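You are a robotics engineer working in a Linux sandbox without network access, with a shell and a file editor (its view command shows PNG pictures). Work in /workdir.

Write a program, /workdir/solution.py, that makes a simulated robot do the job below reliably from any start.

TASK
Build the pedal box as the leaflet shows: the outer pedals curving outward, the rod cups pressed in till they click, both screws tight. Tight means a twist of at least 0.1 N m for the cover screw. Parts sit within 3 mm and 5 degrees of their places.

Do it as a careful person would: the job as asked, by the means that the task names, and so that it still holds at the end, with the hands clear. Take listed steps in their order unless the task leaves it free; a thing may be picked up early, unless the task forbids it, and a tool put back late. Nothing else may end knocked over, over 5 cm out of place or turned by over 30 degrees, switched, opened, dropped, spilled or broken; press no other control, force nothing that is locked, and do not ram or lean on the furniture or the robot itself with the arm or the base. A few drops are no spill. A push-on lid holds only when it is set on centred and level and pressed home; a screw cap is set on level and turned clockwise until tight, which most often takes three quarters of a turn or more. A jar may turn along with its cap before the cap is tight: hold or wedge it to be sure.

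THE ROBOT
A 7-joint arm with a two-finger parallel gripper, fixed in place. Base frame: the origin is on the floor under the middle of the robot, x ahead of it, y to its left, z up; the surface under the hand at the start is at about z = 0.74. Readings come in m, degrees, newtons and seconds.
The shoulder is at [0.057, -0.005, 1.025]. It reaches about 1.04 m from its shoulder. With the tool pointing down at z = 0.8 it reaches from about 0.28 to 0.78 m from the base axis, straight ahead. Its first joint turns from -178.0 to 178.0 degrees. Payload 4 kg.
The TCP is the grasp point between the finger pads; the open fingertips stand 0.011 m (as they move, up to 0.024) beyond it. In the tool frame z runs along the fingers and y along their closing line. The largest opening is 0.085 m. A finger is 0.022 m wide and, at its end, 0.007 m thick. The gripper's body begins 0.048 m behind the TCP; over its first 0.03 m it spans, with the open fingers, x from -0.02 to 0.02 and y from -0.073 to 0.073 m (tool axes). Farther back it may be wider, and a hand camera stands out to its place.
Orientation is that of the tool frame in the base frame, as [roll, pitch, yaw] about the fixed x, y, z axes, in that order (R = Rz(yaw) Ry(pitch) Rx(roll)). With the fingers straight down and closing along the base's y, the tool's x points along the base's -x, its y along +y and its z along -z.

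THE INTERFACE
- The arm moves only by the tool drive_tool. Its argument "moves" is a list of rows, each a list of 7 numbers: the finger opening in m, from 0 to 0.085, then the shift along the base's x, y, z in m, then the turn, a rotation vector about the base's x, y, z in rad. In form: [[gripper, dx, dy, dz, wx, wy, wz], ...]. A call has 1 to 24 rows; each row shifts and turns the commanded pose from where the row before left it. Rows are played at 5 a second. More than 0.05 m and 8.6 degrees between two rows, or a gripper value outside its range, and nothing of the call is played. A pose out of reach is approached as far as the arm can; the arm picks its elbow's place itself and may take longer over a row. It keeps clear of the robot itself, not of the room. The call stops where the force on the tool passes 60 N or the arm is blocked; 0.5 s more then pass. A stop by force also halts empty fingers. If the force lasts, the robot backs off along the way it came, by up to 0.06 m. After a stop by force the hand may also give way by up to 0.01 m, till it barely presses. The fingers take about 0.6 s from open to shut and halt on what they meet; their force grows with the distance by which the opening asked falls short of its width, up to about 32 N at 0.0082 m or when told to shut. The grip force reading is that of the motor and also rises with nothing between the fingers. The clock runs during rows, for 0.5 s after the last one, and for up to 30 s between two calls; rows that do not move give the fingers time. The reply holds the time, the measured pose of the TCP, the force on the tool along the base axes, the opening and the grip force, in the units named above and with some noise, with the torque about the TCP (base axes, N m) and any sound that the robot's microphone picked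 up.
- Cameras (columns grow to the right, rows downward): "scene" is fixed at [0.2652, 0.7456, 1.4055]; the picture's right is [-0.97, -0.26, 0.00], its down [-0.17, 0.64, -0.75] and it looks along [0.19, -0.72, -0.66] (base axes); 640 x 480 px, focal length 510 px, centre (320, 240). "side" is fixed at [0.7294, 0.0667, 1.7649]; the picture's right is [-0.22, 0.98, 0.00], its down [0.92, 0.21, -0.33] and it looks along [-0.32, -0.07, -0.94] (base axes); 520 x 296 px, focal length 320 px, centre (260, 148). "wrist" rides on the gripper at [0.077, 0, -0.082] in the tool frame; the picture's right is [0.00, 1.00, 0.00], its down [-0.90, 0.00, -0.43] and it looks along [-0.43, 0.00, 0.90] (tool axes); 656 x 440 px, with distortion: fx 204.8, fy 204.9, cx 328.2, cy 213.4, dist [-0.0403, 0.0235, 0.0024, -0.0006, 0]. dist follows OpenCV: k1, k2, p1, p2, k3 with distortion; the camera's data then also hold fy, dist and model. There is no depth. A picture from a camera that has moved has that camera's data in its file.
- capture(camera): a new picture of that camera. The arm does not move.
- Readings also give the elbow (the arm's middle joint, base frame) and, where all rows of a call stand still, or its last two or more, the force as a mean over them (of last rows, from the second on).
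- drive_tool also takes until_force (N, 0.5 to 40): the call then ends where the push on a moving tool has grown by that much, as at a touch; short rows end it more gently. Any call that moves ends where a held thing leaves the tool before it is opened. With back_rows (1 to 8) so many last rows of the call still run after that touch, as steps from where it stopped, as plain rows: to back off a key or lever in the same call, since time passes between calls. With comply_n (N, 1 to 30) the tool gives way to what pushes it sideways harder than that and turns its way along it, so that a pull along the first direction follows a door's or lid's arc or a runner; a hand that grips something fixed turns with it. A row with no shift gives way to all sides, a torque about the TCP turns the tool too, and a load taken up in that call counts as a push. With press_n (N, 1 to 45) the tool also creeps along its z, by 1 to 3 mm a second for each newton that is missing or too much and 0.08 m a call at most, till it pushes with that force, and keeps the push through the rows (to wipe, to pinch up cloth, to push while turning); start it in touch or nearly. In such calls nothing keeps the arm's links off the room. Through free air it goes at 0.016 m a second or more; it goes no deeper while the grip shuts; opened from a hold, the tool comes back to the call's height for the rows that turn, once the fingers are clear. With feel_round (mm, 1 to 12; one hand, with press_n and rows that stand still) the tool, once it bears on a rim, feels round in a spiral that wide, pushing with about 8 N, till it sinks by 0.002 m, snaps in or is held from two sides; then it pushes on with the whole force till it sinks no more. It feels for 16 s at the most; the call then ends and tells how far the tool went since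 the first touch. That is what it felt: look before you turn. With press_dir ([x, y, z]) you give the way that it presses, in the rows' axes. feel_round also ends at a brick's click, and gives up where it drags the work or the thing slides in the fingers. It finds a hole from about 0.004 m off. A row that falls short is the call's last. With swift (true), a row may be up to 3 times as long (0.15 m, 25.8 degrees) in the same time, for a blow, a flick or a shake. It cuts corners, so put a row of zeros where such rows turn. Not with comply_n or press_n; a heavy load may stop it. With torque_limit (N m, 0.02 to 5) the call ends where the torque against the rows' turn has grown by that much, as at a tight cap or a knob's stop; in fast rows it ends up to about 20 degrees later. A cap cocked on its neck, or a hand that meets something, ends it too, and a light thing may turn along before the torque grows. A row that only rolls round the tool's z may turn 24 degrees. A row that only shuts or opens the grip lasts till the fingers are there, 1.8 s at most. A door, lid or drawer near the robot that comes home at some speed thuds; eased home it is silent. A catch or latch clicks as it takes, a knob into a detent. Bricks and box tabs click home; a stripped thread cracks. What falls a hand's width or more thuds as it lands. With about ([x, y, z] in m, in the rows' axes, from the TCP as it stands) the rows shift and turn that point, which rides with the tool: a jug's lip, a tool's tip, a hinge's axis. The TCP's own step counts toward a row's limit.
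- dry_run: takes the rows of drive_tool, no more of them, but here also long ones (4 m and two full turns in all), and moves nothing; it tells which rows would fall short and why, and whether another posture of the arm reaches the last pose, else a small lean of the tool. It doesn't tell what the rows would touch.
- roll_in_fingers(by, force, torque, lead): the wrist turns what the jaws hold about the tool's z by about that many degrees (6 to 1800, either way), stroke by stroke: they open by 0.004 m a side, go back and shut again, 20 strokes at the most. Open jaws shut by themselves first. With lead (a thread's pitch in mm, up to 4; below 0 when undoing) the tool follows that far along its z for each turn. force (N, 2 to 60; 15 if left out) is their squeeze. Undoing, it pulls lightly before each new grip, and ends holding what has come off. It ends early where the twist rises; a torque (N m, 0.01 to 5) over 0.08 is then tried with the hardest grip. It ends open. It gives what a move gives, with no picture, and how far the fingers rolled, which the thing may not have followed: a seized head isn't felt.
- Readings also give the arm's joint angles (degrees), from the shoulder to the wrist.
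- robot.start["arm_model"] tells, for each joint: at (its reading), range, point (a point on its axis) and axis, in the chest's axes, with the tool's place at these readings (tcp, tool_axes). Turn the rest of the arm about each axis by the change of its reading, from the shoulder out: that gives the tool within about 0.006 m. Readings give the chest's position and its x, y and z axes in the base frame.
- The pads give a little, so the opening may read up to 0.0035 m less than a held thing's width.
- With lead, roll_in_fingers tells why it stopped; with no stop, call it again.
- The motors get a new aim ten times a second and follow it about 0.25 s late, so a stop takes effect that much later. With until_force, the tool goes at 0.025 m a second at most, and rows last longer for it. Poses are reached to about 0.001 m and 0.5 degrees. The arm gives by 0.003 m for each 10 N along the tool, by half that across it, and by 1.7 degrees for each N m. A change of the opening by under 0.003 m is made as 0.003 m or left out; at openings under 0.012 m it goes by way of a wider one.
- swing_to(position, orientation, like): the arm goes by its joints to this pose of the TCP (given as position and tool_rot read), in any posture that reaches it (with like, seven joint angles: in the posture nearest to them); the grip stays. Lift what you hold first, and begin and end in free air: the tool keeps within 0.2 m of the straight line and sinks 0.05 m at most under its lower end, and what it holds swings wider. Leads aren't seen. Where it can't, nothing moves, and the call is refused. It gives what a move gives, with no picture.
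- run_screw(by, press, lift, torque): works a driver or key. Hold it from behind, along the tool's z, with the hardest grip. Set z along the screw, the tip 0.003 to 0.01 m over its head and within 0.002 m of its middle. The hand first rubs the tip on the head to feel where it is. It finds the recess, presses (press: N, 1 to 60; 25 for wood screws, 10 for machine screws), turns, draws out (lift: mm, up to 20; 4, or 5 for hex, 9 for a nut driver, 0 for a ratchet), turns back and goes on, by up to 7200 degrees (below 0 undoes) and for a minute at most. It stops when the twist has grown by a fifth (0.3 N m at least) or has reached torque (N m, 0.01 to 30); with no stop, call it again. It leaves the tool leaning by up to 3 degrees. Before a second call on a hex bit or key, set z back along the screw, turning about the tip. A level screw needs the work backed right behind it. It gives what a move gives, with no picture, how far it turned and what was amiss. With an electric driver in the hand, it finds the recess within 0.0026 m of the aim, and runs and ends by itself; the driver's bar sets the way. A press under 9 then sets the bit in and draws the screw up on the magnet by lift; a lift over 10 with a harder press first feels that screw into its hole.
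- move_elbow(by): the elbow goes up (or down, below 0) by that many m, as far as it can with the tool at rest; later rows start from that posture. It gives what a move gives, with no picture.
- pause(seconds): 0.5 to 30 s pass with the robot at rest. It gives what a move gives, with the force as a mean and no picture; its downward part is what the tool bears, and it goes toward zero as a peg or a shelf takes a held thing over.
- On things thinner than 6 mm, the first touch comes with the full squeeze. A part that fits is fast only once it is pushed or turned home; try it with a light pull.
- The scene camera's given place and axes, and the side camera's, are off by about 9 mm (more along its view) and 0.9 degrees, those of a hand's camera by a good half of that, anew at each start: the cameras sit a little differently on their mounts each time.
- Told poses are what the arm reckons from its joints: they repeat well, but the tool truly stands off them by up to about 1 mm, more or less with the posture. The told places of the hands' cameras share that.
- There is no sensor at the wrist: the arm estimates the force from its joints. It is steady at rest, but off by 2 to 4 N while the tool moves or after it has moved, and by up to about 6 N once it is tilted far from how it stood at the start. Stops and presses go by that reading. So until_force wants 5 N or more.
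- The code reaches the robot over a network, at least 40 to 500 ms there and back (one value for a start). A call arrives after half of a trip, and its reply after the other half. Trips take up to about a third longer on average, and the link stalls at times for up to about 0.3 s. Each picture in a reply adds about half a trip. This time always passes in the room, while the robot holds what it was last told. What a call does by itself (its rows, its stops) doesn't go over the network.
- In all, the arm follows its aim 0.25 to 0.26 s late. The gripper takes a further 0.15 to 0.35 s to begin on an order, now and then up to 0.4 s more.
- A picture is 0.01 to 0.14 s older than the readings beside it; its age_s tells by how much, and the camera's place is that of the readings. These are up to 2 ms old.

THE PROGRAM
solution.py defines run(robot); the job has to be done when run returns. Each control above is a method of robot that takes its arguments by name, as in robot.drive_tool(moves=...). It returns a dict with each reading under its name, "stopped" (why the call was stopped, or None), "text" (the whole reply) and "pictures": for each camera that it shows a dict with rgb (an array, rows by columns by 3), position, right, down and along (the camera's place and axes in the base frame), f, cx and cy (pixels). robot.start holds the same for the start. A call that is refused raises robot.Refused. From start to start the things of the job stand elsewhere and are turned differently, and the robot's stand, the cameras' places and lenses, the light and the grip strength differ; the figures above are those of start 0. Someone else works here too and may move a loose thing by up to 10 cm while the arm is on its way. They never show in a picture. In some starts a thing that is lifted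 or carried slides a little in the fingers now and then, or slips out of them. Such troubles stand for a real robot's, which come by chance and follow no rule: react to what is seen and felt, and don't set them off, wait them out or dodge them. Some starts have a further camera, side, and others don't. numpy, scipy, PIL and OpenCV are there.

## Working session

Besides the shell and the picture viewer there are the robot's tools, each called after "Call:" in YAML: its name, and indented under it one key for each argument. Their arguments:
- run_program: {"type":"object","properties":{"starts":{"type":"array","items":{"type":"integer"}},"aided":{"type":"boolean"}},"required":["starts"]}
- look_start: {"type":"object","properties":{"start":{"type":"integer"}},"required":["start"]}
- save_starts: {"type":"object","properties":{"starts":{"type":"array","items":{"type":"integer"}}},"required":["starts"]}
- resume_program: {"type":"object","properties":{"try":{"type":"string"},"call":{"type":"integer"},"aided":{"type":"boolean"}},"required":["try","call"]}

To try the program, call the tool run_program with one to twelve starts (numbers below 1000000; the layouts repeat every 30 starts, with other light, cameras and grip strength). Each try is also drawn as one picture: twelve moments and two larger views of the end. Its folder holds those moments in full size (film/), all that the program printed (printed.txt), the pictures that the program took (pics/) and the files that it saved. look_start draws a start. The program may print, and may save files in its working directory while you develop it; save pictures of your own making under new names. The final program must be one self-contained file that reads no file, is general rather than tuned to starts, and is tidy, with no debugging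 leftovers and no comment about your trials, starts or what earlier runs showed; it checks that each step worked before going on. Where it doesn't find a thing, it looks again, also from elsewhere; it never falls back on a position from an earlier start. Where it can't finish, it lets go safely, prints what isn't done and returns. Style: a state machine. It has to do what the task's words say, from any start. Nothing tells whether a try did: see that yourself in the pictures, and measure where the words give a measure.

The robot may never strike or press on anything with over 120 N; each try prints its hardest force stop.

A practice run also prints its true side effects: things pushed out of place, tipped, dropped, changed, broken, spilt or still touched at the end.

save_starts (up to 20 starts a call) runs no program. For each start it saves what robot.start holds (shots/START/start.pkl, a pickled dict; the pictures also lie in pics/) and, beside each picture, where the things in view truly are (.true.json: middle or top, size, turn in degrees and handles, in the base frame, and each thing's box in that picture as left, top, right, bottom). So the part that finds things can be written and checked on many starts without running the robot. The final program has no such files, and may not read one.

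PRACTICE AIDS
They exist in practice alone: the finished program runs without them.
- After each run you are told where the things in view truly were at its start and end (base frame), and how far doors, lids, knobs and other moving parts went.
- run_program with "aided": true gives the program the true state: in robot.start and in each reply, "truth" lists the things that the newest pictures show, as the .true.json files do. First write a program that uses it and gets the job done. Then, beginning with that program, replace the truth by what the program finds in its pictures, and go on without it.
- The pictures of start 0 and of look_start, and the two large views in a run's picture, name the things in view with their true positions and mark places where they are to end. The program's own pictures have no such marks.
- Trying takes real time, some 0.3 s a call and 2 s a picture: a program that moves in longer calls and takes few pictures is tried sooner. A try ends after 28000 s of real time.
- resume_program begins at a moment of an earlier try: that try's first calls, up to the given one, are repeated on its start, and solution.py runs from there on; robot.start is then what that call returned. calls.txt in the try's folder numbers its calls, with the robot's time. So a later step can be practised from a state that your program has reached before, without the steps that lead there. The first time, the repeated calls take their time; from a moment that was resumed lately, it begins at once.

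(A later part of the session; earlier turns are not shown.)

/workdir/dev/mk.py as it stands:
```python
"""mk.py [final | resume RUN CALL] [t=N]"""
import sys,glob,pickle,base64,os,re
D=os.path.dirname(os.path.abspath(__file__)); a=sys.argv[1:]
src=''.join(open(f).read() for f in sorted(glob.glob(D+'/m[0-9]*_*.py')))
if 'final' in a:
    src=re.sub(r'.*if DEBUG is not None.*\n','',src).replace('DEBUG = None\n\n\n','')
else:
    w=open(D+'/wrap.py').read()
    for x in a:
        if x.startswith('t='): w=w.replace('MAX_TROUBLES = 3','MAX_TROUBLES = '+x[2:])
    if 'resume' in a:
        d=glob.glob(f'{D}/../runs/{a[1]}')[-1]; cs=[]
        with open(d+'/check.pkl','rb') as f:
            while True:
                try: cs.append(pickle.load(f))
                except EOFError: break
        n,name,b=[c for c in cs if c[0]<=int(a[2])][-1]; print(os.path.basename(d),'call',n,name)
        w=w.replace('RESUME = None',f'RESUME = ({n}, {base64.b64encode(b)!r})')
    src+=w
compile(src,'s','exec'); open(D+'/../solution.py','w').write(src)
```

```bash
sed -n 1700,2030p /workdir/solution.py
```

```text
        self.hover(base.T @ goal @ inv(load.hold))
        self.study_load(self.look(), CARRIED)
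        entries = self.entries(base.T @ goal, base.T[:3, :3], clear, home, 0.003 * (thing.kind is not SCREW))
        if not any(thing.kind is not CUP or self.click(tool) for tool in entries):
            raise Trouble(f"the {thing.kind.name} does not go into its seat")
        self.let_go()
        thing.build_in(base, seat, base.T @ pose(seat[:3, 3] + STANDING * (thing.kind is SCREW) * Z, goal[:3, :3]))
        self.check_seat(base if thing.kind is CUP else thing, 0.003)

    def click(self, tool):
        """Press the load down, harder each time as long as it sinks in, till it is heard to snap."""
        snaps = self.arm.snaps
        for force in (10, 18, 22, 26):
            self.arm.press(force)
            if self.arm.snaps > snaps or self.arm.T[2, 3] > tool[2, 3] + 0.003:
                break
        return self.arm.snaps > snaps

    def check_seat(self, thing, within):
        """Look whether a part that was built in is where it is meant to be."""
        world, meant, screw = self.world, thing.own, thing.kind is SCREW
        for count, axes in ((2, self.arm.T[:3, :3]), (4, hand_axes(heading(thing.middle) + 180))):
            views = self.look_round(thing.middle, axes, count)
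            world.refit(world.one(BOX), views, without=[thing])
            if (not (screw and world.toppled(thing, views)) and world.refit(thing, views, UPRIGHT if screw else SETTLED, 0.3)
                    and np.linalg.norm(thing.own[:3, 3] - meant[:3, 3]) < within):
                return
            thing.own = meant
        raise self.doubt(thing, f"the {thing.kind.name} does not sit in its seat")

    def doubt(self, thing, words):
        self.world.doubt(thing)
        return Trouble(words)

    def run_down(self, screw):
        """Roll a standing screw in between the fingertips, till its head is down on the cover."""
        arm, R = self.arm, hand_axes(heading(screw.middle) + 180)
        arm.set_grip(0.02)
        self.world.refit(screw.base, self.find_box(screw.T[:3, 3], R), SETTLED)
        station = pose(apply(screw.base.T, screw.seat[:3, 3]) + fingertip(0.02) * Z, R)
        self.hover(station)
        arm.settle(shifted(station, 0.012 * Z))
        cover = self.lower(station, 0.003)
        if abs(cover) > 0.003:
            raise self.doubt(screw, "the fingertips do not come down on the cover beside the screw")
        rolled = 0
        for _ in range(6):
            arm.settle(pose(station[:3, 3] + (cover + 0.001) * Z, hand_axes(heading(arm.T[:3, 1]) - 90)))
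            more, stopped = arm.roll(720)
            arm.set_grip(0.02)
            rolled += more
            if stopped and (rolled > 1400 or more < 90):
                break
        self.lift()
        screw.own = screw.seat
        self.check_seat(screw, 0.0018)
        screw.run_down = True

    def tighten(self, screw):
        """Set the driver into a screw's recess, and turn it stroke by stroke till the twist rises."""
        load = self.load
        strokes, _ = Planner(self.world, self.arm, load.thing).strokes(screw.T[:3, 3], load.hold)
        for home, (R, joints, degrees) in itertools.product((0.001, 0.001, 0.0003, 0.004), strokes):
            screw.own, axes = screw.seat, R @ load.hold[:3, :3].T
            self.world.refit(screw.base, self.find_box(screw.T[:3, 3], axes), SETTLED)
            self.sight_tip(pose(screw.T[:3, 3], R), joints)
            self.gauge(pose(screw.T[:3, 3] + 0.011 * level(heading(axes[:, 1])), R), joints)
            view = self.look()
            self.world.refit(screw, [view.without(DRIVER.shape, view.tool @ load.hold)], CENTRED, without=[load.thing])
            self.arm.move(shifted(self.arm.T, 0.01 * Z))
            entries = self.entries(pose(screw.T[:3, 3] + RECESS * Z, R), 1.2 * rot(Z, heading(axes[:, 0])), 0.007, home, 0.003)
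            if next(entries, None) is not None:
                screw.tight = self.wrench(degrees)
                self.draw_out()
            if screw.tight:
                return self.lift()
        raise self.doubt(screw, "a screw does not come tight")

    def sight_tip(self, T, joints):
        """Hold the driver as at T, but over the nearest bare piece of table, and see on which ray its tip lies."""
        world, load = self.world, self.load
        ray = T[:3, 3] - apply(T @ inv(load.hold), EYE)
        space = ndimage.distance_transform_edt(~(world.footprint(0, load.thing) | (world.clutter > 0) | world.beyond))
        tips = bench_grid(CELL, TABLE + CRUISE / 2)[::8, ::8][space[::8, ::8] * CELL > 0.06] + ray * CRUISE / 2 / ray[2]
        for tip in tips[np.argsort(np.linalg.norm(tips - T[:3, 3], axis=1))]:
            if self.arm.posture(tool := pose(tip, T[:3, :3]) @ inv(load.hold)):
                self.hover(tool, joints)
                view = self.look()
                return self.place_tip(apply(inv(view.tool), find_tip(view, view.tool @ load.hold)))

    def gauge(self, place, joints):
        """Touch a place on the cover with the driver's tip, to learn how far along its ray the tip is."""
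        arm, load = self.arm, self.load
        tool, ray = place @ inv(load.hold), load.hold[:3, 3] - EYE
        self.hover(tool, joints)
        arm.settle(shifted(tool, 0.012 * Z))
        longer = self.lower(tool, 0.007)
        if abs(longer) > 0.006:
            raise Trouble("the screwdriver has shifted in the fingers")
        self.place_tip(load.hold[:3, 3] - ray * longer / (tool[2, :3] @ ray))

    def place_tip(self, tip):
        """Take the driver's tip to be at a place in the tool's frame, with the handle still between the pads."""
        hold = self.load.hold
        shaft = unit(apply(hold, DRIVER.contacts.mean(axis=0)) - tip)
        self.load.hold = pose(tip, Rotation.from_rotvec(np.cross(hold[:3, 2], shaft)).as_matrix() @ hold[:3, :3])

    def wrench(self, degrees):
        """Turn the driver by up to so many degrees. Where the twist stops it twice at the same angle, give it a last,
        harder turn; tells whether it came to that."""
        was_stopped = False
        while degrees > 6 or was_stopped and degrees > -6:
            turned, stopped = self.arm.twist(max(degrees, 15), self.tip, TIGHT)
            self.check_load()
            if stopped and was_stopped and turned < 12:
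                self.arm.twist(15, self.tip, TIGHTEST)
                return True
            if stopped:
                self.slacken()
            was_stopped, degrees = stopped, degrees - max(turned, 3)
        return False

    @property
    def tip(self):
        return (self.arm.T @ self.load.hold)[:3, 3]

    def slacken(self):
        """Take the twist off the driver."""
        self.arm.move(pose(self.tip, rot(Z, 3)) @ pose(-self.tip) @ self.arm.T)

    def draw_out(self):
        for _ in range(4):
            self.slacken()
            if self.arm.move(shifted(self.arm.T, 0.012 * Z), 0.002, until_force=8):
                return


# ---------------------------------------------------------------- the job as a state machine

PATIENCE = 48
FEET_MARGINS = {CUP: 0.028, SCREW: 0.028, **dict.fromkeys((COVER, *PEDALS), 0.006)}


def cheapest(moves):
    return min(filter(None, moves), key=lambda move: move.cost, default=None)


class Job:
    """Each state does one step and gives the next state. Any Trouble leads to `recover`."""

    def __init__(self, robot):
        self.arm, self.world = Arm(robot), World()
        self.hand = Hand(self.arm, self.world)
        self.surveys = 0

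    def run(self):
        """Go from state to state, till the job is done or too many of them in a row have brought it no further."""
        state, furthest, effort = self.survey, 0, 0
        while state:
            try:
                state = state()
            except (Trouble, self.arm.robot.Refused) as trouble:
                print(f"{state.__name__}: {trouble}")
                state = self.recover
            done = sum(bool(thing.base) + thing.run_down + thing.tight for thing in self.world.things)
            furthest, effort = max(furthest, done), 0 if done > furthest else effort + 1
            if state and effort > PATIENCE:
                state = self.give_up

    def steps(self):
        """The states for the steps that are not done, in the leaflet's order, each with what it leaves to do."""
        world, screws = self.world, [screw for screw in self.world.all(SCREW) if screw.base]

        def open_seats(*kinds):
            return sum(COUNTS[kind] for kind in kinds) - len(world.all(*kinds)) + len(world.loose(*kinds))

        steps = [(self.fit_felt, open_seats(FELT), "felts to fit"), (self.fit_pedal, open_seats(*PEDALS), "pedals to fit"),
                 (self.fit_cup, open_seats(CUP), "rod cups to press in"), (self.fit_cover, open_seats(COVER), "cover to put on"),
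                 (self.run_down, sum(not screw.run_down for screw in screws), "screws to run down"),
                 (self.fit_screw, open_seats(SCREW), "screws to set in"),
                 (self.tighten, sum(not screw.tight for screw in screws), "screws to tighten"),
                 (self.return_driver, int(self.driver_is_away()), "screwdriver to put back")]
        return [(state, f"{count} {words}") for state, count, words in steps if count]

    def driver_is_away(self):
        home = self.world.homes.get(DRIVER)
        return home is not None and (bool(self.hand.load) or not any(
            np.linalg.norm(driver.middle - apply(home, DRIVER.shape.middle)) < 0.025 and driver.T[:3, 2] @ home[:3, 2] > 0.96
            for driver in self.world.all(DRIVER)))

    def next_step(self):
        steps = self.steps()
        return steps[0][0] if steps else self.finish

    def survey(self):
        """Find everything; where something is missing, look once more from other places before going on."""
        for _ in range(2):
            self.world.take_stock(self.hand.survey(0.025 * bool(self.surveys) * level(137 * self.surveys)))
            self.surveys += 1
            if not self.world.missing():
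                break
        return self.next_step

    def recover(self):
        if self.hand.holds():
            self.hand.put_back()
        self.hand.lift()
        return self.survey

    def give_up(self):
        """Set down what is held, or at least let go of it, and tell what is left to do."""
        for action in (self.hand.put_back, self.hand.let_go):
            with contextlib.suppress(Trouble, self.arm.robot.Refused):
                if self.hand.holds():
                    action()
        with contextlib.suppress(Trouble, self.arm.robot.Refused):
            self.hand.lift()
        print("Not done: " + ", ".join(words for _, words in self.steps()))

    def finish(self):
        print("The pedal box is built.")

    def fit_felt(self):
        box = self.world.one(BOX)
        seat = next(seat for seat in FELT_SEATS if not self.world.seated(box, seat))
        return self.supply([(felt, box, seat) for felt in self.world.loose(FELT)])

    def fit_pedal(self):
        """First clear the place of the feet and what lies on the pedals."""
        world, box = self.world, self.world.one(BOX)
        pedals = world.loose(*PEDALS)
        in_way = [thing for kind, margin in FEET_MARGINS.items() for thing in world.within(feet_zone(box, margin), kind)]
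        riding = [cup for cup in world.loose(CUP) if world.around(cup, 1, *PEDALS)
                  and (cup.middle[2] > TABLE + 0.0115 or 0.3 < abs(cup.T[2, 2]) < 0.9)]
        if move := self.parking([thing for thing in in_way + riding if thing not in pedals]):
            return self.park(move)
        if len(in_way) == 1 and in_way[0] in pedals:
            pedals = in_way
        elif in_way:
            return self.park(self.parking(in_way) or self.parking(self.neighbours(in_way)))
        return self.supply([(pedal, box, PEDAL_SEATS[PEDALS.index(pedal.kind)]) for pedal in pedals])

    def fit_cup(self):
        pedal = next(pedal for pedal in self.world.all(*PEDALS) if not self.world.seated(pedal, CUP_SEAT))
        return self.supply([(cup, pedal, CUP_SEAT) for cup in self.world.loose(CUP)])

    def fit_cover(self):
        return self.supply([(self.world.one(COVER), self.world.one(BOX), COVER_SEAT)])

    def fit_screw(self):
        cover = self.world.one(COVER)
        seat = next(seat for seat in SCREW_SEATS if not self.world.seated(cover, seat))
        return self.supply([(screw, cover, seat) for screw in self.world.loose(SCREW)])

    def run_down(self):
        self.hand.run_down(next(screw for screw in self.world.all(SCREW) if screw.base and not screw.run_down))
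        return self.next_step

    def tighten(self):
        screw, driver = next(screw for screw in self.world.all(SCREW) if not screw.tight), self.world.one(DRIVER)
        if self.hand.load:
            self.hand.tighten(screw)
            return self.next_step
        move = Planner(self.world, self.arm, driver).best(driver.T, seat_goals(DRIVER, screw.T))
        if not move or move.cost > 20:
            detour = self.parking([driver])
            if not move or detour and detour.cost < move.cost - 6:
                return self.park(detour)
        self.hand.take(move)
        return self.next_step

    def return_driver(self):
        if self.hand.load:
            self.hand.put_back()
            return self.next_step
        driver = self.world.one(DRIVER)
        return self.park(Planner(self.world, self.arm, driver).best(driver.T, lying_goals(self.world.homes[DRIVER])))

    def supply(self, choices):
        """Set one of the things into its seat, or else bring one to a place from which that can be done."""
        things = [thing for thing, _, _ in choices]
        if not things:
            raise Trouble("not seen: " + ", ".join(self.world.missing()))
        move = cheapest(Planner(self.world, self.arm, thing).best(
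            thing.T, seat_goals(thing.kind, shifted(base.T @ seat, ENTRIES[thing.kind][2] * Z))) for thing, base, seat in choices)
        if not move or move.taking > 7:
            detour = self.parking(things)
            if detour and (not move or detour.taking < move.taking - 4):
                return self.park(detour)
        if not move:
            return self.park(self.parking(self.neighbours(things)))
        _, base, seat = choices[things.index(move.thing)]
        self.build_in(move, base, seat)
        return self.next_step

    def neighbours(self, things):
        return list({id(other): other for thing in things for other in self.world.around(thing, 20, *PARTS)}.values())

    def parking(self, things):
        """The cheapest Move of one of the things to a free place."""
        return cheapest(Planner(self.world, self.arm, thing).parking() for thing in things)

    def park(self, move):
        if not move:
            return self.lay_screw_down
        if self.hand.take(move):
            self.hand.put_down(self.hand.load.goal)
        return self.next_step

    def lay_screw_down(self):
        """Where no grip is found, a screw may have come to stand on its head."""
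        standing = [screw for screw in self.world.loose(SCREW) if screw.T[2, 2] < -0.9]
        if not standing:
            raise Trouble("no way to grip the next part was found")
        self.hand.tip_over(standing[0])
        return self.survey

    def build_in(self, move, base, seat):
        planned = base.T
        if self.hand.take(move):
            self.hand.put_in(base, seat, planned)


def run(robot):
    Job(robot).run()
```

```bash
cd /workdir; python -m pyflakes solution.py 2>&1 | head; grep -n "DEBUG\|open(\|pickle" solution.py | head; awk 'length>140' solution.py | wc -l; cp solution.py dev/final_033.py
```

```text
python3.13: No module named pyflakes
214:    def open(self):
1
```

Call:
run_program:
  starts: [120,121,122,123,124,125,126,127,128,129]

```text
start 120: the program ran to its end; ended at 2529 s after 1444 calls; force stops 0; side effects: hammers leaflet was pushed out of place; picture: runs/033_start120/film.png
truly, at the start (base frame, m): pedal box middle [0.407, -0.022, 0.772], turned 10.0 degrees; felt buffer middle [0.68, 0.134, 0.749], turned 57.0 degrees; soft pedal middle [0.409, 0.36, 0.748], turned -96.0 degrees; felt buffer middle [0.451, -0.312, 0.749], turned 162.0 degrees; sostenuto pedal middle [0.444, 0.162, 0.747], turned -104.0 degrees; felt buffer middle [0.759, -0.179, 0.749], turned -19.0 degrees; sustain pedal middle [0.419, 0.261, 0.748], turned -90.0 degrees; pedal box cover middle [0.431, -0.194, 0.768], turned -3.0 degrees; rod cup middle [0.654, -0.164, 0.749], turned 139.0 degrees; rod cup middle [0.466, 0.126, 0.749], turned 89.0 degrees; rod cup middle [0.604, -0.224, 0.749], turned 102.0 degrees; cover screw middle [0.684, -0.268, 0.744], turned 22.0 degrees; cover screw middle [0.605, -0.098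, 0.744], turned -63.0 degrees; parts block middle [0.608, 0.03, 0.751], turned -90.0 degrees; cross screwdriver middle [0.618, 0.26, 0.755], turned 85.0 degrees
truly, at the end (base frame, m): pedal box middle [0.406, -0.022, 0.772], turned 9.0 degrees; felt buffer middle [0.345, -0.077, 0.759], turned 6.0 degrees; soft pedal middle [0.339, -0.084, 0.775], turned 9.0 degrees; felt buffer middle [0.414, -0.066, 0.759], turned 172.0 degrees; sostenuto pedal middle [0.414, -0.072, 0.775], turned 9.0 degrees; felt buffer middle [0.483, -0.055, 0.759], turned 73.0 degrees; sustain pedal middle [0.49, -0.06, 0.775], turned 9.0 degrees; pedal box cover middle [0.409, -0.041, 0.824], turned 9.0 degrees; rod cup middle [0.327, 0.022, 0.786], turned 76.0 degrees; rod cup middle [0.467, 0.045, 0.786], turned 105.0 degrees; rod cup middle [0.397, 0.034, 0.786], turned 75.0 degrees; cover screw middle [0.524, -0.023, 0.803], turned 96.0 degrees; parts block middle [0.608, 0.03, 0.751], turned -90.0 degrees; cross screwdriver middle [0.618, 0.26, 0.755], turned 85.0 degrees; leaflet middle [0.752, 0.401, 0.873], turned -97.0 degrees; hammer head middle [0.514, 0.489, 0.778], turned 180.0 degrees
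fit_felt: the fingers did not close on the felt
lay_screw_down: no way to grip the next part was found
lay_screw_down: no way to grip the next part was found
lay_screw_down: no way to grip the next part was found
lay_screw_down: no way to grip the next part was found
lay_screw_down: no way to grip the next part was found
lay_screw_down: no way to grip the next part was found
lay_screw_down: no way to grip the next part was found
lay_screw_down: no way to grip the next part was found
lay_screw_down: no way to grip the next part was found
lay_screw_down: no way to grip the next part was found
Not done: 2 screws to tighten

start 121: the program ran to its end; ended at 1526 s after 866 calls; force stops 0; side effects: none; picture: runs/033_start121/film.png
truly, at the start (base frame, m): pedal box middle [0.465, 0.126, 0.772], turned -88.0 degrees; felt buffer middle [0.599, 0.103, 0.749], turned 32.0 degrees; soft pedal middle [0.541, 0.426, 0.748], turned -90.0 degrees; felt buffer middle [0.726, -0.176, 0.749], turned -176.0 degrees; sostenuto pedal middle [0.541, 0.302, 0.747], turned -90.0 degrees; felt buffer middle [0.583, 0.223, 0.749], turned -160.0 degrees; sustain pedal middle [0.519, 0.361, 0.748], turned -90.0 degrees; pedal box cover middle [0.55, -0.079, 0.768], turned 1.0 degrees; rod cup middle [0.662, 0.029, 0.749], turned -53.0 degrees; rod cup middle [0.572, 0.488, 0.749], turned -149.0 degrees; rod cup middle [0.514, 0.31, 0.763], turned 159.0 degrees; cover screw middle [0.576, 0.171, 0.744], turned -170.0 degrees; cover screw middle [0.657, 0.078, 0.744], turned -41.0 degrees
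truly, at the end (base frame, m): pedal box middle [0.465, 0.126, 0.772], turned -88.0 degrees; felt buffer middle [0.42, 0.124, 0.759], turned 78.0 degrees; soft pedal middle [0.412, 0.2, 0.775], turned -89.0 degrees; felt buffer middle [0.422, 0.054, 0.759], turned -100.0 degrees; sostenuto pedal middle [0.414, 0.124, 0.775], turned -89.0 degrees; felt buffer middle [0.418, 0.194, 0.759], turned -173.0 degrees; sustain pedal middle [0.416, 0.048, 0.775], turned -88.0 degrees; pedal box cover middle [0.445, 0.125, 0.824], turned 92.0 degrees; rod cup middle [0.523, 0.058, 0.786], turned -8.0 degrees; rod cup middle [0.521, 0.126, 0.786], turned -19.0 degrees; rod cup middle [0.519, 0.197, 0.786], turned -19.0 degrees; cover screw middle [0.449, 0.009, 0.803], turned 13.0 degrees; cross screwdriver middle [0.713, 0.354, 0.755], turned 89.0 degrees; parts block middle [0.708, 0.13, 0.751], turned -90.0 degrees; leaflet middle [0.889, 0.068, 0.873], turned -79.0 degrees; hammer head middle [0.658, 0.589, 0.778], turned -180.0 degrees
The pedal box is built.

start 122: the program ran to its end; ended at 2129 s after 1001 calls; force stops 0; side effects: none; picture: runs/033_start122/film.png
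truly, at the start (base frame, m): pedal box middle [0.583, 0.066, 0.772], turned -91.0 degrees; felt buffer middle [0.461, -0.007, 0.749], turned 38.0 degrees; soft pedal middle [0.546, 0.427, 0.748], turned -93.0 degrees; felt buffer middle [0.656, -0.253, 0.749], turned -144.0 degrees; sostenuto pedal middle [0.541, 0.252, 0.747], turned -90.0 degrees; felt buffer middle [0.547, -0.268, 0.749], turned -76.0 degrees; sustain pedal middle [0.519, 0.311, 0.748], turned -90.0 degrees; pedal box cover middle [0.508, -0.15, 0.768], turned -2.0 degrees; rod cup middle [0.57, 0.286, 0.749], turned 105.0 degrees; rod cup middle [0.704, -0.124, 0.749], turned -101.0 degrees; rod cup middle [0.684, 0.244, 0.752], turned -3.0 degrees; cover screw middle [0.715, -0.07, 0.744], turned 167.0 degrees; cover screw middle [0.761, 0.164, 0.744], turned 169.0 degrees; black plug middle [0.442, -0.361, 0.747], turned 0.0 degrees; white plug middle [0.402, -0.391, 0.747], turned 0.0 degrees; blue plug middle [0.481, -0.401, 0.747], turned 0.0 degrees
truly, at the end (base frame, m): pedal box middle [0.583, 0.066, 0.772], turned -91.0 degrees; felt buffer middle [0.537, -0.003, 0.759], turned 38.0 degrees; soft pedal middle [0.533, 0.143, 0.775], turned -90.0 degrees; felt buffer middle [0.539, 0.136, 0.759], turned 126.0 degrees; sostenuto pedal middle [0.532, 0.067, 0.775], turned -91.0 degrees; felt buffer middle [0.537, 0.067, 0.759], turned 15.0 degrees; sustain pedal middle [0.531, -0.008, 0.775], turned -90.0 degrees; pedal box cover middle [0.563, 0.067, 0.824], turned 89.0 degrees; rod cup middle [0.639, 0.064, 0.787], turned -174.0 degrees; rod cup middle [0.64, 0.137, 0.786], turned -172.0 degrees; rod cup middle [0.638, -0.003, 0.786], turned -26.0 degrees; cross screwdriver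 middle [0.738, 0.324, 0.755], turned 83.0 degrees; parts block middle [0.708, 0.08, 0.751], turned -90.0 degrees; leaflet middle [0.908, 0.118, 0.873], turned -90.0 degrees; hammer head middle [0.658, 0.539, 0.778], turned -180.0 degrees; hammer head middle [0.614, 0.539, 0.778], turned 180.0 degrees
fit_screw: the arm was stopped on its way (the held thing left the tool; the commanded pose is now the measured one)
The pedal box is built.

start 123: the program ran to its end; ended at 2184 s after 1233 calls; force stops 0; side effects: none; picture: runs/033_start123/film.png
truly, at the start (base frame, m): pedal box middle [0.549, 0.07, 0.772], turned -91.0 degrees; felt buffer middle [0.646, -0.155, 0.749], turned 15.0 degrees; soft pedal middle [0.476, 0.407, 0.748], turned -80.0 degrees; felt buffer middle [0.705, -0.038, 0.749], turned -180.0 degrees; sostenuto pedal middle [0.45, 0.252, 0.747], turned -90.0 degrees; felt buffer middle [0.391, -0.119, 0.749], turned 10.0 degrees; sustain pedal middle [0.466, 0.339, 0.748], turned -80.0 degrees; pedal box cover middle [0.451, -0.235, 0.768], turned 170.0 degrees; rod cup middle [0.408, 0.143, 0.749], turned -61.0 degrees; rod cup middle [0.584, 0.39, 0.749], turned -76.0 degrees; rod cup middle [0.689, -0.229, 0.749], turned -131.0 degrees; cover screw middle [0.617, 0.237, 0.744], turned -48.0 degrees; cover screw middle [0.672, -0.09, 0.744], turned -89.0 degrees; cross screwdriver middle [0.679, 0.312, 0.755], turned 97.0 degrees; hammer head middle [0.432, 0.539, 0.778], turned -180.0 degrees; hammer head middle [0.476, 0.539, 0.778], turned -180.0 degrees
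truly, at the end (base frame, m): pedal box middle [0.549, 0.07, 0.772], turned -91.0 degrees; felt buffer middle [0.505, 0.071, 0.759], turned 104.0 degrees; soft pedal middle [0.499, 0.146, 0.775], turned -90.0 degrees; felt buffer middle [0.505, 0.141, 0.759], turned 135.0 degrees; sostenuto pedal middle [0.498, 0.072, 0.775], turned -91.0 degrees; felt buffer middle [0.504, 0.001, 0.759], turned -168.0 degrees; sustain pedal middle [0.498, -0.004, 0.775], turned -90.0 degrees; pedal box cover middle [0.529, 0.071, 0.824], turned -91.0 degrees; rod cup middle [0.605, 0.001, 0.786], turned 32.0 degrees; rod cup middle [0.605, 0.069, 0.786], turned -34.0 degrees; rod cup middle [0.606, 0.141, 0.786], turned -51.0 degrees; cross screwdriver middle [0.691, 0.322, 0.756], turned 85.0 degrees; parts block middle [0.658, 0.08, 0.751], turned -90.0 degrees; leaflet middle [0.873, 0.159, 0.873], turned -88.0 degrees; hammer head middle [0.608, 0.539, 0.778], turned -180.0 degrees; hammer head middle [0.564, 0.539, 0.778], turned 180.0 degrees
fit_cup: the fingers did not close on the rod cup
fit_cup: the arm was stopped on its way (the held thing left the tool; the commanded pose is now the measured one)
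tighten: the arm was stopped on its way (the held thing left the tool; the commanded pose is now the measured one)
The pedal box is built.

start 124: the program ran to its end; ended at 2116 s after 1199 calls; force stops 0; side effects: none; picture: runs/033_start124/film.png
truly, at the start (base frame, m): pedal box middle [0.542, 0.16, 0.772], turned -89.0 degrees; felt buffer middle [0.409, 0.213, 0.749], turned -93.0 degrees; soft pedal middle [0.476, 0.511, 0.748], turned -75.0 degrees; felt buffer middle [0.687, 0.01, 0.749], turned -166.0 degrees; sostenuto pedal middle [0.472, 0.346, 0.747], turned -88.0 degrees; felt buffer middle [0.657, -0.052, 0.749], turned 97.0 degrees; sustain pedal middle [0.469, 0.411, 0.748], turned -90.0 degrees; pedal box cover middle [0.483, -0.07, 0.768], turned 12.0 degrees; rod cup middle [0.61, 0.383, 0.752], turned -88.0 degrees; rod cup middle [0.675, -0.031, 0.749], turned -34.0 degrees; rod cup middle [0.669, -0.126, 0.749], turned -56.0 degrees; cover screw middle [0.396, 0.113, 0.744], turned 127.0 degrees; cover screw middle [0.722, 0.104, 0.744], turned -2.0 degrees; hammer head middle [0.432, 0.639, 0.778], turned -180.0 degrees; hammer head middle [0.476, 0.639, 0.778], turned -180.0 degrees
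truly, at the end (base frame, m): pedal box middle [0.544, 0.16, 0.772], turned -88.0 degrees; felt buffer middle [0.501, 0.088, 0.759], turned -77.0 degrees; soft pedal middle [0.491, 0.235, 0.775], turned -89.0 degrees; felt buffer middle [0.497, 0.228, 0.759], turned 166.0 degrees; sostenuto pedal middle [0.493, 0.159, 0.775], turned -89.0 degrees; felt buffer middle [0.498, 0.158, 0.759], turned -170.0 degrees; sustain pedal middle [0.495, 0.083, 0.775], turned -89.0 degrees; pedal box cover middle [0.524, 0.159, 0.824], turned 92.0 degrees; rod cup middle [0.599, 0.161, 0.786], turned -175.0 degrees; rod cup middle [0.598, 0.231, 0.786], turned -55.0 degrees; rod cup middle [0.602, 0.091, 0.786], turned -65.0 degrees; cover screw middle [0.52, 0.275, 0.803], turned -129.0 degrees; cover screw middle [0.527, 0.043, 0.803], turned 176.0 degrees; cross screwdriver middle [0.681, 0.44, 0.755], turned 75.0 degrees; parts block middle [0.658, 0.18, 0.751], turned -90.0 degrees; hammer head middle [0.608, 0.639, 0.778], turned -180.0 degrees
fit_cup: the rod cup does not go into its seat
fit_cup: the fingers did not close on the rod cup
The pedal box is built.

start 125: the program ran to its end; ended at 1865 s after 1029 calls; force stops 0; side effects: none; picture: runs/033_start125/film.png
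truly, at the start (base frame, m): pedal box middle [0.593, 0.108, 0.772], turned -94.0 degrees; felt buffer middle [0.727, -0.039, 0.749], turned 78.0 degrees; soft pedal middle [0.55, 0.456, 0.748], turned -78.0 degrees; felt buffer middle [0.754, 0.098, 0.749], turned -1.0 degrees; sostenuto pedal middle [0.511, 0.286, 0.747], turned -88.0 degrees; felt buffer middle [0.722, -0.193, 0.749], turned 153.0 degrees; sustain pedal middle [0.519, 0.361, 0.748], turned -90.0 degrees; pedal box cover middle [0.512, -0.13, 0.768], turned -7.0 degrees; rod cup middle [0.775, -0.061, 0.749], turned -77.0 degrees; rod cup middle [0.474, 0.193, 0.749], turned -72.0 degrees; rod cup middle [0.776, -0.025, 0.749], turned 171.0 degrees; cover screw middle [0.691, -0.098, 0.744], turned 156.0 degrees; cover screw middle [0.754, 0.044, 0.744], turned -127.0 degrees; parts block middle [0.708, 0.13, 0.751], turned -90.0 degrees
truly, at the end (base frame, m): pedal box middle [0.593, 0.108, 0.772], turned -94.0 degrees; felt buffer middle [0.553, 0.181, 0.759], turned -151.0 degrees; soft pedal middle [0.547, 0.187, 0.775], turned -94.0 degrees; felt buffer middle [0.548, 0.111, 0.759], turned 10.0 degrees; sostenuto pedal middle [0.542, 0.111, 0.775], turned -95.0 degrees; felt buffer middle [0.543, 0.041, 0.759], turned 73.0 degrees; sustain pedal middle [0.536, 0.037, 0.775], turned -94.0 degrees; pedal box cover middle [0.573, 0.109, 0.824], turned 86.0 degrees; rod cup middle [0.648, 0.102, 0.786], turned -39.0 degrees; rod cup middle [0.653, 0.173, 0.786], turned -56.0 degrees; rod cup middle [0.643, 0.035, 0.786], turned 168.0 degrees; cover screw middle [0.564, -0.006, 0.803], turned 91.0 degrees; cross screwdriver middle [0.721, 0.386, 0.755], turned 89.0 degrees; parts block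 middle [0.708, 0.13, 0.751], turned -90.0 degrees; hammer head middle [0.658, 0.588, 0.778], turned -180.0 degrees; hammer head middle [0.614, 0.588, 0.778], turned 180.0 degrees
fit_screw: the arm was stopped on its way (the held thing left the tool; the commanded pose is now the measured one)
The pedal box is built.

start 126: the program ran to its end; ended at 1723 s after 972 calls; force stops 0; side effects: none; picture: runs/033_start126/film.png
truly, at the start (base frame, m): pedal box middle [0.594, 0.144, 0.772], turned -94.0 degrees; felt buffer middle [0.405, 0.204, 0.749], turned -177.0 degrees; soft pedal middle [0.507, 0.494, 0.748], turned -85.0 degrees; felt buffer middle [0.716, -0.095, 0.749], turned -98.0 degrees; sostenuto pedal middle [0.541, 0.338, 0.747], turned -95.0 degrees; felt buffer middle [0.444, 0.149, 0.749], turned -169.0 degrees; sustain pedal middle [0.519, 0.411, 0.748], turned -90.0 degrees; pedal box cover middle [0.547, -0.087, 0.768], turned -179.0 degrees; rod cup middle [0.627, 0.506, 0.763], turned 36.0 degrees; rod cup middle [0.472, 0.245, 0.749], turned 51.0 degrees; rod cup middle [0.777, 0.027, 0.749], turned 69.0 degrees; cover screw middle [0.78, 0.213, 0.744], turned 73.0 degrees; cover screw middle [0.749, -0.048, 0.744], turned 69.0 degrees; parts block middle [0.708, 0.18, 0.751], turned -90.0 degrees
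truly, at the end (base frame, m): pedal box middle [0.594, 0.144, 0.772], turned -94.0 degrees; felt buffer middle [0.545, 0.077, 0.759], turned -106.0 degrees; soft pedal middle [0.548, 0.223, 0.775], turned -94.0 degrees; felt buffer middle [0.554, 0.217, 0.759], turned -58.0 degrees; sostenuto pedal middle [0.543, 0.147, 0.775], turned -94.0 degrees; felt buffer middle [0.549, 0.147, 0.759], turned -99.0 degrees; sustain pedal middle [0.539, 0.073, 0.775], turned -94.0 degrees; pedal box cover middle [0.575, 0.146, 0.824], turned -94.0 degrees; rod cup middle [0.646, 0.07, 0.786], turned -23.0 degrees; rod cup middle [0.655, 0.211, 0.786], turned -73.0 degrees; rod cup middle [0.65, 0.14, 0.786], turned 169.0 degrees; cover screw middle [0.567, 0.03, 0.803], turned -22.0 degrees; cover screw middle [0.582, 0.261, 0.803], turned -76.0 degrees; cross screwdriver middle [0.753, 0.418, 0.755], turned 111.0 degrees; parts block middle [0.708, 0.18, 0.751], turned -90.0 degrees; hammer head middle [0.658, 0.639, 0.778], turned -180.0 degrees
The pedal box is built.

start 127: the program ran to its end; ended at 1780 s after 894 calls; force stops 0; side effects: none; picture: runs/033_start127/film.png
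truly, at the start (base frame, m): pedal box middle [0.535, 0.18, 0.772], turned -90.0 degrees; felt buffer middle [0.425, 0.126, 0.749], turned 105.0 degrees; soft pedal middle [0.5, 0.488, 0.748], turned -92.0 degrees; felt buffer middle [0.71, 0.026, 0.749], turned 90.0 degrees; sostenuto pedal middle [0.491, 0.352, 0.747], turned -90.0 degrees; felt buffer middle [0.47, -0.172, 0.749], turned 128.0 degrees; sustain pedal middle [0.469, 0.411, 0.748], turned -90.0 degrees; pedal box cover middle [0.513, -0.043, 0.768], turned 5.0 degrees; rod cup middle [0.438, 0.395, 0.749], turned 50.0 degrees; rod cup middle [0.727, 0.338, 0.749], turned 75.0 degrees; rod cup middle [0.465, 0.383, 0.749], turned -170.0 degrees; cover screw middle [0.68, -0.043, 0.744], turned -171.0 degrees; cover screw middle [0.416, 0.293, 0.744], turned 157.0 degrees; yellow plug middle [0.509, -0.279, 0.747], turned 0.0 degrees; red plug middle [0.47, -0.273, 0.747], turned 0.0 degrees; black plug middle [0.392, -0.261, 0.747], turned 0.0 degrees
truly, at the end (base frame, m): pedal box middle [0.538, 0.178, 0.772], turned -89.0 degrees; felt buffer middle [0.495, 0.107, 0.759], turned -74.0 degrees; soft pedal middle [0.485, 0.252, 0.775], turned -89.0 degrees; felt buffer middle [0.493, 0.177, 0.759], turned -164.0 degrees; sostenuto pedal middle [0.487, 0.178, 0.775], turned -89.0 degrees; felt buffer middle [0.492, 0.247, 0.759], turned -81.0 degrees; sustain pedal middle [0.489, 0.101, 0.775], turned -89.0 degrees; pedal box cover middle [0.518, 0.178, 0.824], turned 91.0 degrees; rod cup middle [0.596, 0.108, 0.786], turned -90.0 degrees; rod cup middle [0.594, 0.18, 0.786], turned -67.0 degrees; rod cup middle [0.592, 0.248, 0.786], turned 93.0 degrees; cover screw middle [0.515, 0.294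, 0.803], turned -63.0 degrees; cross screwdriver middle [0.67, 0.436, 0.755], turned 93.0 degrees; parts block middle [0.658, 0.18, 0.751], turned -90.0 degrees; leaflet middle [0.864, 0.215, 0.873], turned -90.0 degrees; hammer head middle [0.608, 0.639, 0.778], turned -180.0 degrees
The pedal box is built.

start 128: the program ran to its end; ended at 1860 s after 1089 calls; force stops 0; side effects: none; picture: runs/033_start128/film.png
truly, at the start (base frame, m): pedal box middle [0.535, 0.03, 0.772], turned -90.0 degrees; felt buffer middle [0.38, 0.07, 0.749], turned 64.0 degrees; soft pedal middle [0.457, 0.339, 0.748], turned -91.0 degrees; felt buffer middle [0.709, 0.013, 0.749], turned 162.0 degrees; sostenuto pedal middle [0.491, 0.202, 0.747], turned -90.0 degrees; felt buffer middle [0.716, -0.131, 0.749], turned -92.0 degrees; sustain pedal middle [0.469, 0.261, 0.748], turned -90.0 degrees; pedal box cover middle [0.49, -0.239, 0.768], turned 35.0 degrees; rod cup middle [0.723, -0.007, 0.749], turned 97.0 degrees; rod cup middle [0.413, 0.195, 0.763], turned 146.0 degrees; rod cup middle [0.455, 0.333, 0.763], turned 131.0 degrees; cover screw middle [0.781, -0.214, 0.744], turned -21.0 degrees; cover screw middle [0.671, -0.153, 0.744], turned 10.0 degrees; red plug middle [0.47, -0.423, 0.747], turned 0.0 degrees; yellow plug middle [0.509, -0.429, 0.747], turned 0.0 degrees; black plug middle [0.392, -0.411, 0.747], turned 0.0 degrees
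truly, at the end (base frame, m): pedal box middle [0.535, 0.03, 0.772], turned -90.0 degrees; felt buffer middle [0.49, -0.039, 0.759], turned -103.0 degrees; soft pedal middle [0.484, 0.106, 0.775], turned -90.0 degrees; felt buffer middle [0.49, 0.1, 0.759], turned 72.0 degrees; sostenuto pedal middle [0.484, 0.03, 0.775], turned -90.0 degrees; felt buffer middle [0.49, 0.03, 0.759], turned -47.0 degrees; sustain pedal middle [0.484, -0.045, 0.775], turned -90.0 degrees; pedal box cover middle [0.515, 0.03, 0.824], turned -90.0 degrees; rod cup middle [0.591, 0.1, 0.786], turned -53.0 degrees; rod cup middle [0.591, -0.039, 0.786], turned 73.0 degrees; rod cup middle [0.591, 0.03, 0.786], turned -18.0 degrees; cover screw middle [0.515, 0.146, 0.803], turned -140.0 degrees; cross screwdriver middle [0.69, 0.286, 0.755], turned 98.0 degrees; leaflet middle [0.862, 0.072, 0.873], turned -87.0 degrees; parts block middle [0.658, 0.03, 0.751], turned -90.0 degrees; hammer head middle [0.608, 0.489, 0.778], turned -180.0 degrees
fit_pedal: the arm was stopped on its way (the held thing left the tool; the commanded pose is now the measured one)
fit_cover: the cover has slipped out of the fingers
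The pedal box is built.

start 129: the program ran to its end; ended at 2199 s after 1107 calls; force stops 0; side effects: none; picture: runs/033_start129/film.png
truly, at the start (base frame, m): pedal box middle [0.523, 0.081, 0.772], turned 24.0 degrees; felt buffer middle [0.768, 0.19, 0.749], turned 110.0 degrees; soft pedal middle [0.495, 0.449, 0.748], turned -79.0 degrees; felt buffer middle [0.757, -0.181, 0.749], turned -38.0 degrees; sostenuto pedal middle [0.527, 0.296, 0.747], turned -92.0 degrees; felt buffer middle [0.462, -0.231, 0.749], turned -90.0 degrees; sustain pedal middle [0.519, 0.361, 0.748], turned -90.0 degrees; pedal box cover middle [0.537, -0.109, 0.768], turned 2.0 degrees; rod cup middle [0.642, 0.238, 0.749], turned 150.0 degrees; rod cup middle [0.641, 0.358, 0.763], turned -108.0 degrees; rod cup middle [0.527, 0.269, 0.749], turned -12.0 degrees; cover screw middle [0.737, -0.07, 0.744], turned 18.0 degrees; cover screw middle [0.786, -0.094, 0.744], turned 127.0 degrees; parts block middle [0.708, 0.13, 0.751], turned -90.0 degrees
truly, at the end (base frame, m): pedal box middle [0.524, 0.08, 0.772], turned 24.0 degrees; felt buffer middle [0.542, 0.039, 0.759], turned -153.0 degrees; soft pedal middle [0.475, 0.003, 0.775], turned 24.0 degrees; felt buffer middle [0.606, 0.068, 0.759], turned 156.0 degrees; sostenuto pedal middle [0.544, 0.033, 0.775], turned 23.0 degrees; felt buffer middle [0.478, 0.011, 0.759], turned 8.0 degrees; sustain pedal middle [0.614, 0.065, 0.775], turned 24.0 degrees; pedal box cover middle [0.532, 0.062, 0.824], turned 24.0 degrees; rod cup middle [0.437, 0.103, 0.786], turned 120.0 degrees; rod cup middle [0.501, 0.131, 0.786], turned 93.0 degrees; rod cup middle [0.566, 0.16, 0.786], turned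 115.0 degrees; cover screw middle [0.426, 0.015, 0.803], turned -177.0 degrees; cross screwdriver middle [0.715, 0.399, 0.755], turned 67.0 degrees; parts block middle [0.708, 0.13, 0.751], turned -90.0 degrees; hammer head middle [0.658, 0.589, 0.778], turned -180.0 degrees; leaflet middle [0.91, 0.19, 0.873], turned -94.0 degrees
fit_cup: the fingers did not close on the rod cup
tighten: the arm was stopped on its way (the held thing left the tool; the commanded pose is now the measured one)
The pedal box is built.
```

View /workdir/runs/033_start120/film.png

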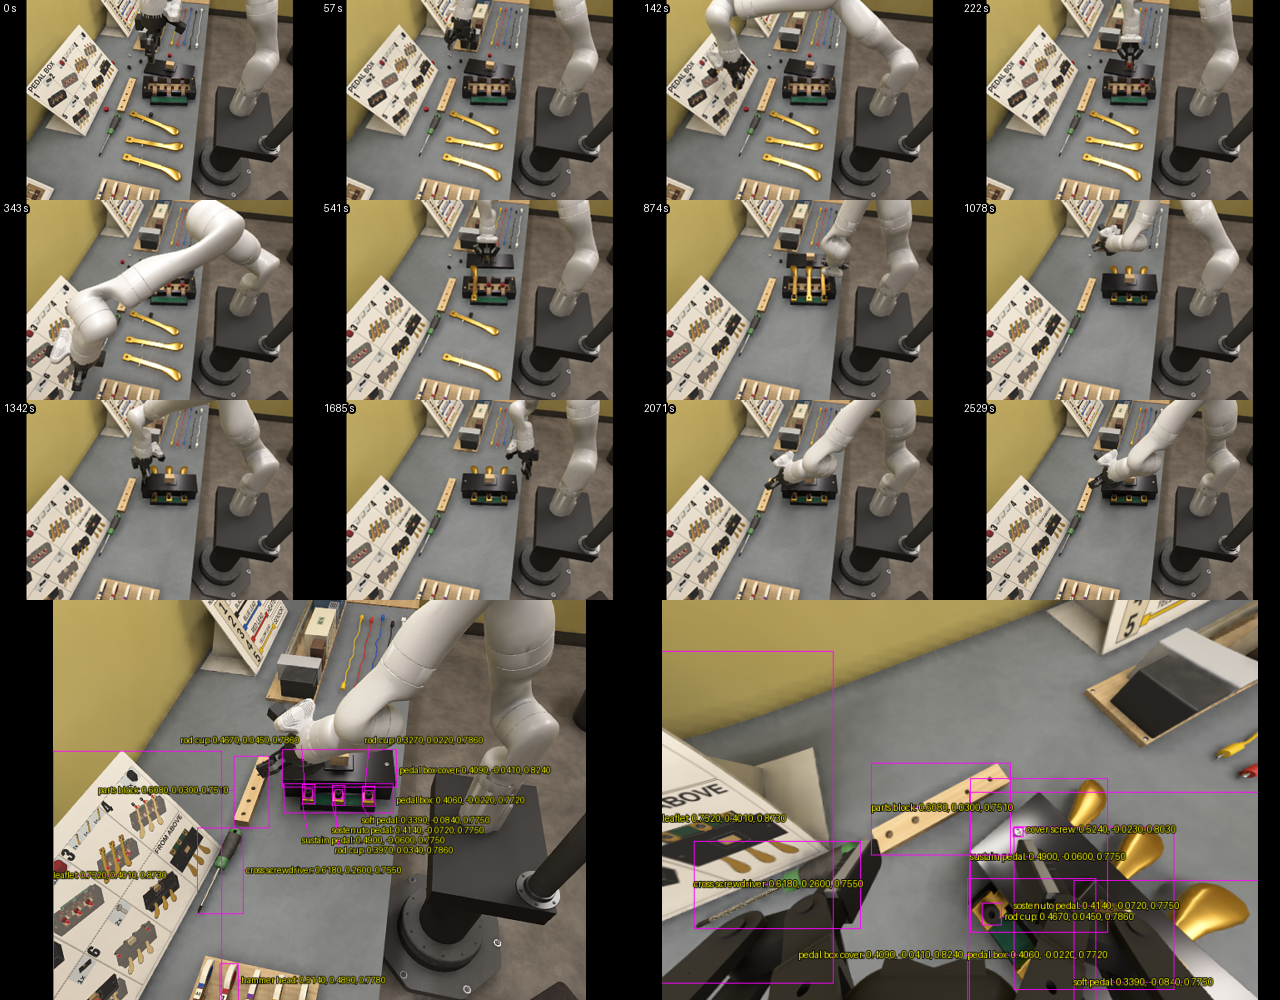

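```bash
cd /workdir; ls runs/033_start120 runs/033_start120/film; ls runs/033_start120/pics | wc -l; head -70 runs/033_start120/calls.txt | cut -c1-200; cat dev/lib.py
```

```text
runs/033_start120:
calls.txt
film
film.png
pics
printed.txt
solution.py

runs/033_start120/film:
00_0s.png
01_57s.png
02_142s.png
03_222s.png
04_343s.png
05_541s.png
06_874s.png
07_1078s.png
08_1342s.png
09_1685s.png
10_2071s.png
11_2529s.png
656
1 1.0 s drive_tool
2 4.3 s swing_to
3 7.6 s swing_to
4 8.8 s pause
5 8.9 s capture
6 10.9 s swing_to
7 12.0 s pause
8 12.2 s capture
9 15.5 s swing_to
10 16.6 s pause
11 16.7 s capture
12 18.9 s swing_to
13 20.0 s pause
14 20.1 s capture
15 22.2 s swing_to
16 24.4 s swing_to
17 25.5 s pause
18 25.6 s capture
19 28.1 s swing_to
20 30.4 s swing_to
21 31.5 s pause
22 31.6 s capture
23 34.7 s swing_to
24 35.8 s pause
25 35.9 s capture
26 38.4 s swing_to
27 39.5 s pause
28 39.6 s capture
29 42.2 s swing_to
30 43.3 s pause
31 43.4 s capture
32 45.4 s swing_to
33 46.5 s pause
34 46.6 s capture
35 49.8 s swing_to
36 50.9 s pause
37 51.0 s capture
38 53.1 s swing_to
39 54.2 s pause
40 54.3 s capture
41 57.0 s swing_to
42 59.6 s swing_to
43 60.7 s pause
44 60.8 s capture
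45 63.2 s swing_to
46 65.5 s swing_to
47 66.6 s pause
48 66.7 s capture
49 69.7 s swing_to
50 70.8 s pause
51 71.0 s capture
52 74.0 s swing_to
53 77.0 s swing_to
54 78.1 s pause
55 78.2 s capture
56 110.8 s swing_to
57 113.4 s swing_to
58 115.9 s swing_to
59 117.0 s pause
60 117.2 s capture
61 119.3 s swing_to
62 120.4 s pause
63 120.5 s capture
64 122.7 s swing_to
65 123.8 s pause
66 123.9 s capture
67 127.7 s drive_tool
68 128.8 s swing_to
69 132.0 s swing_to
70 135.2 s swing_to
import os
os.environ['OMP_NUM_THREADS']=os.environ['OPENBLAS_NUM_THREADS']='1'
import sys,pickle,glob,time
D=os.path.dirname(os.path.abspath(__file__))
for f in sorted(glob.glob(D+'/m[0-9]*_*.py')): exec(compile(open(f).read(),f,'exec'))
exec(open(D+'/ex.py').read()); cv2.setNumThreads(0)
np.set_printoptions(precision=4,suppress=True,linewidth=160)
def load(f): return pickle.load(open(f,'rb'))
def readlog(d):
    out=[]
    with open(glob.glob(f'{D}/../runs/{d}')[-1]+'/log.pkl','rb') as f:
        while True:
            try: out.append(pickle.load(f))
            except Exception: return out
def survey(st,cal=True):
    cam=Camera(); f=f'{D}/../runs/020_start{st}/survey.pkl'
    if os.path.exists(f): s,rs=load(f)
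    else:
        L=readlog(f'02[12]_start{st}'); s=L[0][2]; rs=[dict(r,arm=L[i-1][2]) for i,(n,k,r) in enumerate(L) if n=='capture']
    V=[View(cam,r['pictures']['wrist'],Tof(r['arm']),r['arm']['gripper_width']) for r in rs]
    f=f'{D}/../tmp/cal{st}.pkl'
    if cal and os.path.exists(f): cam.correction,cam.hue=load(f); cam.tuned=True
    truth={}
    for r in rs:
        for t in r['truth']: truth[(t['name'],tuple(t['centre']))]=t
    return s,cam,V,list(truth.values())
KN={k.name:k for k in COUNTS}
def world_of(st):
    th,cl,be=load(f'{D}/../tmp/world{st}.pkl'); w=World(); w.things=[Thing(KN[n],T) for n,T in th]; w.clutter,w.beyond=cl,be; return w
def pmap(f,xs):
    import multiprocessing as mp
    with mp.get_context('fork').Pool(2) as p:
        for r in p.imap(f,xs): print(r,flush=True)
def hmap(w,txt=''):
    H=np.maximum(w.clutter,relief(w.scene(),CELL)); im=cv2.applyColorMap((np.sqrt(H/.28)*255).astype(np.uint8),cv2.COLORMAP_TURBO); im[w.beyond&(H==0)]=90
    im=im.copy(); cv2.putText(im,str(txt),(5,25),0,.8,(255,255,255),2); return im
def tpose(t):
    T=flat_pose(*t['centre'][:2],t['yaw']); n=t['name']
    if n=='pedal box': return T@pose((0,-.02,0))
    if n.endswith('pedal'): return T@pose(({'sustain':-.0055,'soft':.0055,'sostenuto':0}[n.split()[0]],.05,0))
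    if 'driver' in n: return lying(apply(T,[.101,0,.0066]),t['yaw'],3.2)
    return T
KD={'parts block':BLOCK,'pedal box':BOX,'pedal box cover':COVER,'felt buffer':FELT,'sustain pedal':PEDALS[2],'soft pedal':PEDALS[0],'sostenuto pedal':PEDALS[1],'cross screwdriver':DRIVER,'rod cup':CUP,'cover screw':SCREW}
SH={k:v.shape for k,v in KD.items() if v not in (CUP,SCREW)}
def draw(v,scene,k=3,crop=True,pad=12):
    im=cv2.resize(v.rgb[:,:,::-1],None,fx=k,fy=k,interpolation=cv2.INTER_CUBIC); P=[]
    for i,(sh,T) in enumerate(scene):
        e=Edges(v,sh,T,scene[:i]+scene[i+1:])
        if not len(e.points): continue
        e.search(T,2); px=v.project(apply(T,e.points)); m=e.misses(apply(T,e.points))
        if i==0: P=px
        for p,f,d in zip(px,e.found,m): cv2.circle(im,tuple(((p+.5)*k-.5).round().astype(int).tolist()),1 if k>3 else 0,(0,255,0) if f and abs(d)<1 else (255,0,255),-1)
    if crop and len(P):
        a=np.maximum(0,(P.min(0)-pad)*k).astype(int); b=((P.max(0)+pad)*k).astype(int); im=im[a[1]:b[1],a[0]:b[0]]
    return im
def sheet(ims,w=1500,name='a'):
    rows=[[]]
    for im in ims:
        if rows[-1] and sum(i.shape[1]+2 for i in rows[-1])+im.shape[1]>w: rows.append([])
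        rows[-1].append(im[:,:w])
    out=[]
    for r in rows:
        h=max(i.shape[0] for i in r); r=np.hstack([cv2.copyMakeBorder(i,0,h-i.shape[0]+2,0,2,0) for i in r]); out.append(cv2.copyMakeBorder(r,0,0,0,max(0,w+4-r.shape[1]),0)[:,:w+4])
    cv2.imwrite(f'{D}/../tmp/{name}.png',np.vstack(out))
def diff(T,T0): return np.round((T[:3,3]-T0[:3,3])*1000,1),np.round(np.degrees(turn_between(T0,T)),1)
def cam21():
    x,Mt=load(f'{D}/../runs/004_start21/he.pkl'); cam=Camera(); cam.correction=twist_pose(x); cam.mount=Mt; cam.hue=np.array([.865,1,1.105]); return cam
def vload(f,cam):
    r=load(f'{D}/../runs/{f}.pkl'); return View(cam,r['pictures']['wrist'],r['arm']['gripper_width'])

def compare(w,truth):
    out=[]
    for n,k in KD.items():
        ts=[t for t in truth if t['name']==n]
        for th in w.all(k):
            if k.round and k is not DRIVER: d=min((th.middle-t['centre'] for t in ts),key=np.linalg.norm)
            else: d=th.T[:3,3]-tpose(ts[0])[:3,3]
            if k is FELT and abs(th.T[2,2])<.9: out.append('felt lying')
            if np.linalg.norm(d[:2])>(.005 if k in (BLOCK,DRIVER) else .003): out.append(f'{k.name} {np.round(d*1000).astype(int).tolist()}')
    return out,w.missing()

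import io,zlib
def runlog(d):
    "dict call number -> (name, kw, reply)"
    L=readlog(d); n=L[0][1].get('n',0); return {n+i:x for i,x in enumerate(L)}
def job_at(d,call):
    ns=dict(globals()); exec(open(D+'/wrap.py').read(),ns); ns['P']=None; cs=[]
    with open(glob.glob(f'{D}/../runs/{d}')[-1]+'/check.pkl','rb') as f:
        while True:
            try: cs.append(pickle.load(f))
            except EOFError: break
    n,name,b=[c for c in cs if c[0]<=call][-1]
    return ns['Up'](io.BytesIO(zlib.decompress(b))).load()[0]
def views_of(L,cam,a,b):
    out=[]
    for n in range(a,b+1):
        if n in L and L[n][0]=='capture' and L[n][1]['camera']=='wrist':
            v=View(cam,L[n][2]['pictures']['wrist'],Tof(L[n-1][2]),L[n-1][2]['gripper_width']); v.truth=L[n][2].get('truth'); v.n=n; out.append(v)
    return out
def crop(v,p,r=30,k=6):
    c=v.project(np.array(p,float)); M=np.array([[k,0,k*(r-c[0])],[0,k,k*(r-c[1])]]); return cv2.warpAffine(v.rgb[:,:,::-1],M,(2*r*k,2*r*k),flags=cv2.INTER_CUBIC)
def over(v,sh,T,r=30,k=6,others=()):
    p=apply(T,sh.middle); im=crop(v,p,r,k); c=v.project(p); im=(255*(im/255.)**.6).astype(np.uint8)
    e=Edges(v,sh,T,list(others))
    if len(e.points):
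        e.search(T,2); m=e.misses(apply(T,e.points))
        for q,f,d in zip(v.project(apply(T,e.points)),e.found,m): cv2.circle(im,tuple(((q-c+r)*k).round().astype(int).tolist()),1,(0,255,0) if f and abs(d)<1 else (255,0,255),-1)
    cv2.putText(im,str(getattr(v,'n','')),(3,14),0,.5,(0,255,255)); return im
def calls(L,a,b):
    for n in range(a,b+1):
        if n in L:
            nm,kw,r=L[n]
            if isinstance(r,str) or nm=='capture': print(n,nm); continue
            o={k:v for k,v in kw.items() if k not in('moves','like','orientation','position','about','press_dir')}
            print(n,nm[:5],o,r['position'],r['tool_rot'],'F',r['ft_force'],'M',r['torque'][2],'w',r['gripper_width'],(r['stopped'] or '')[:45])
```

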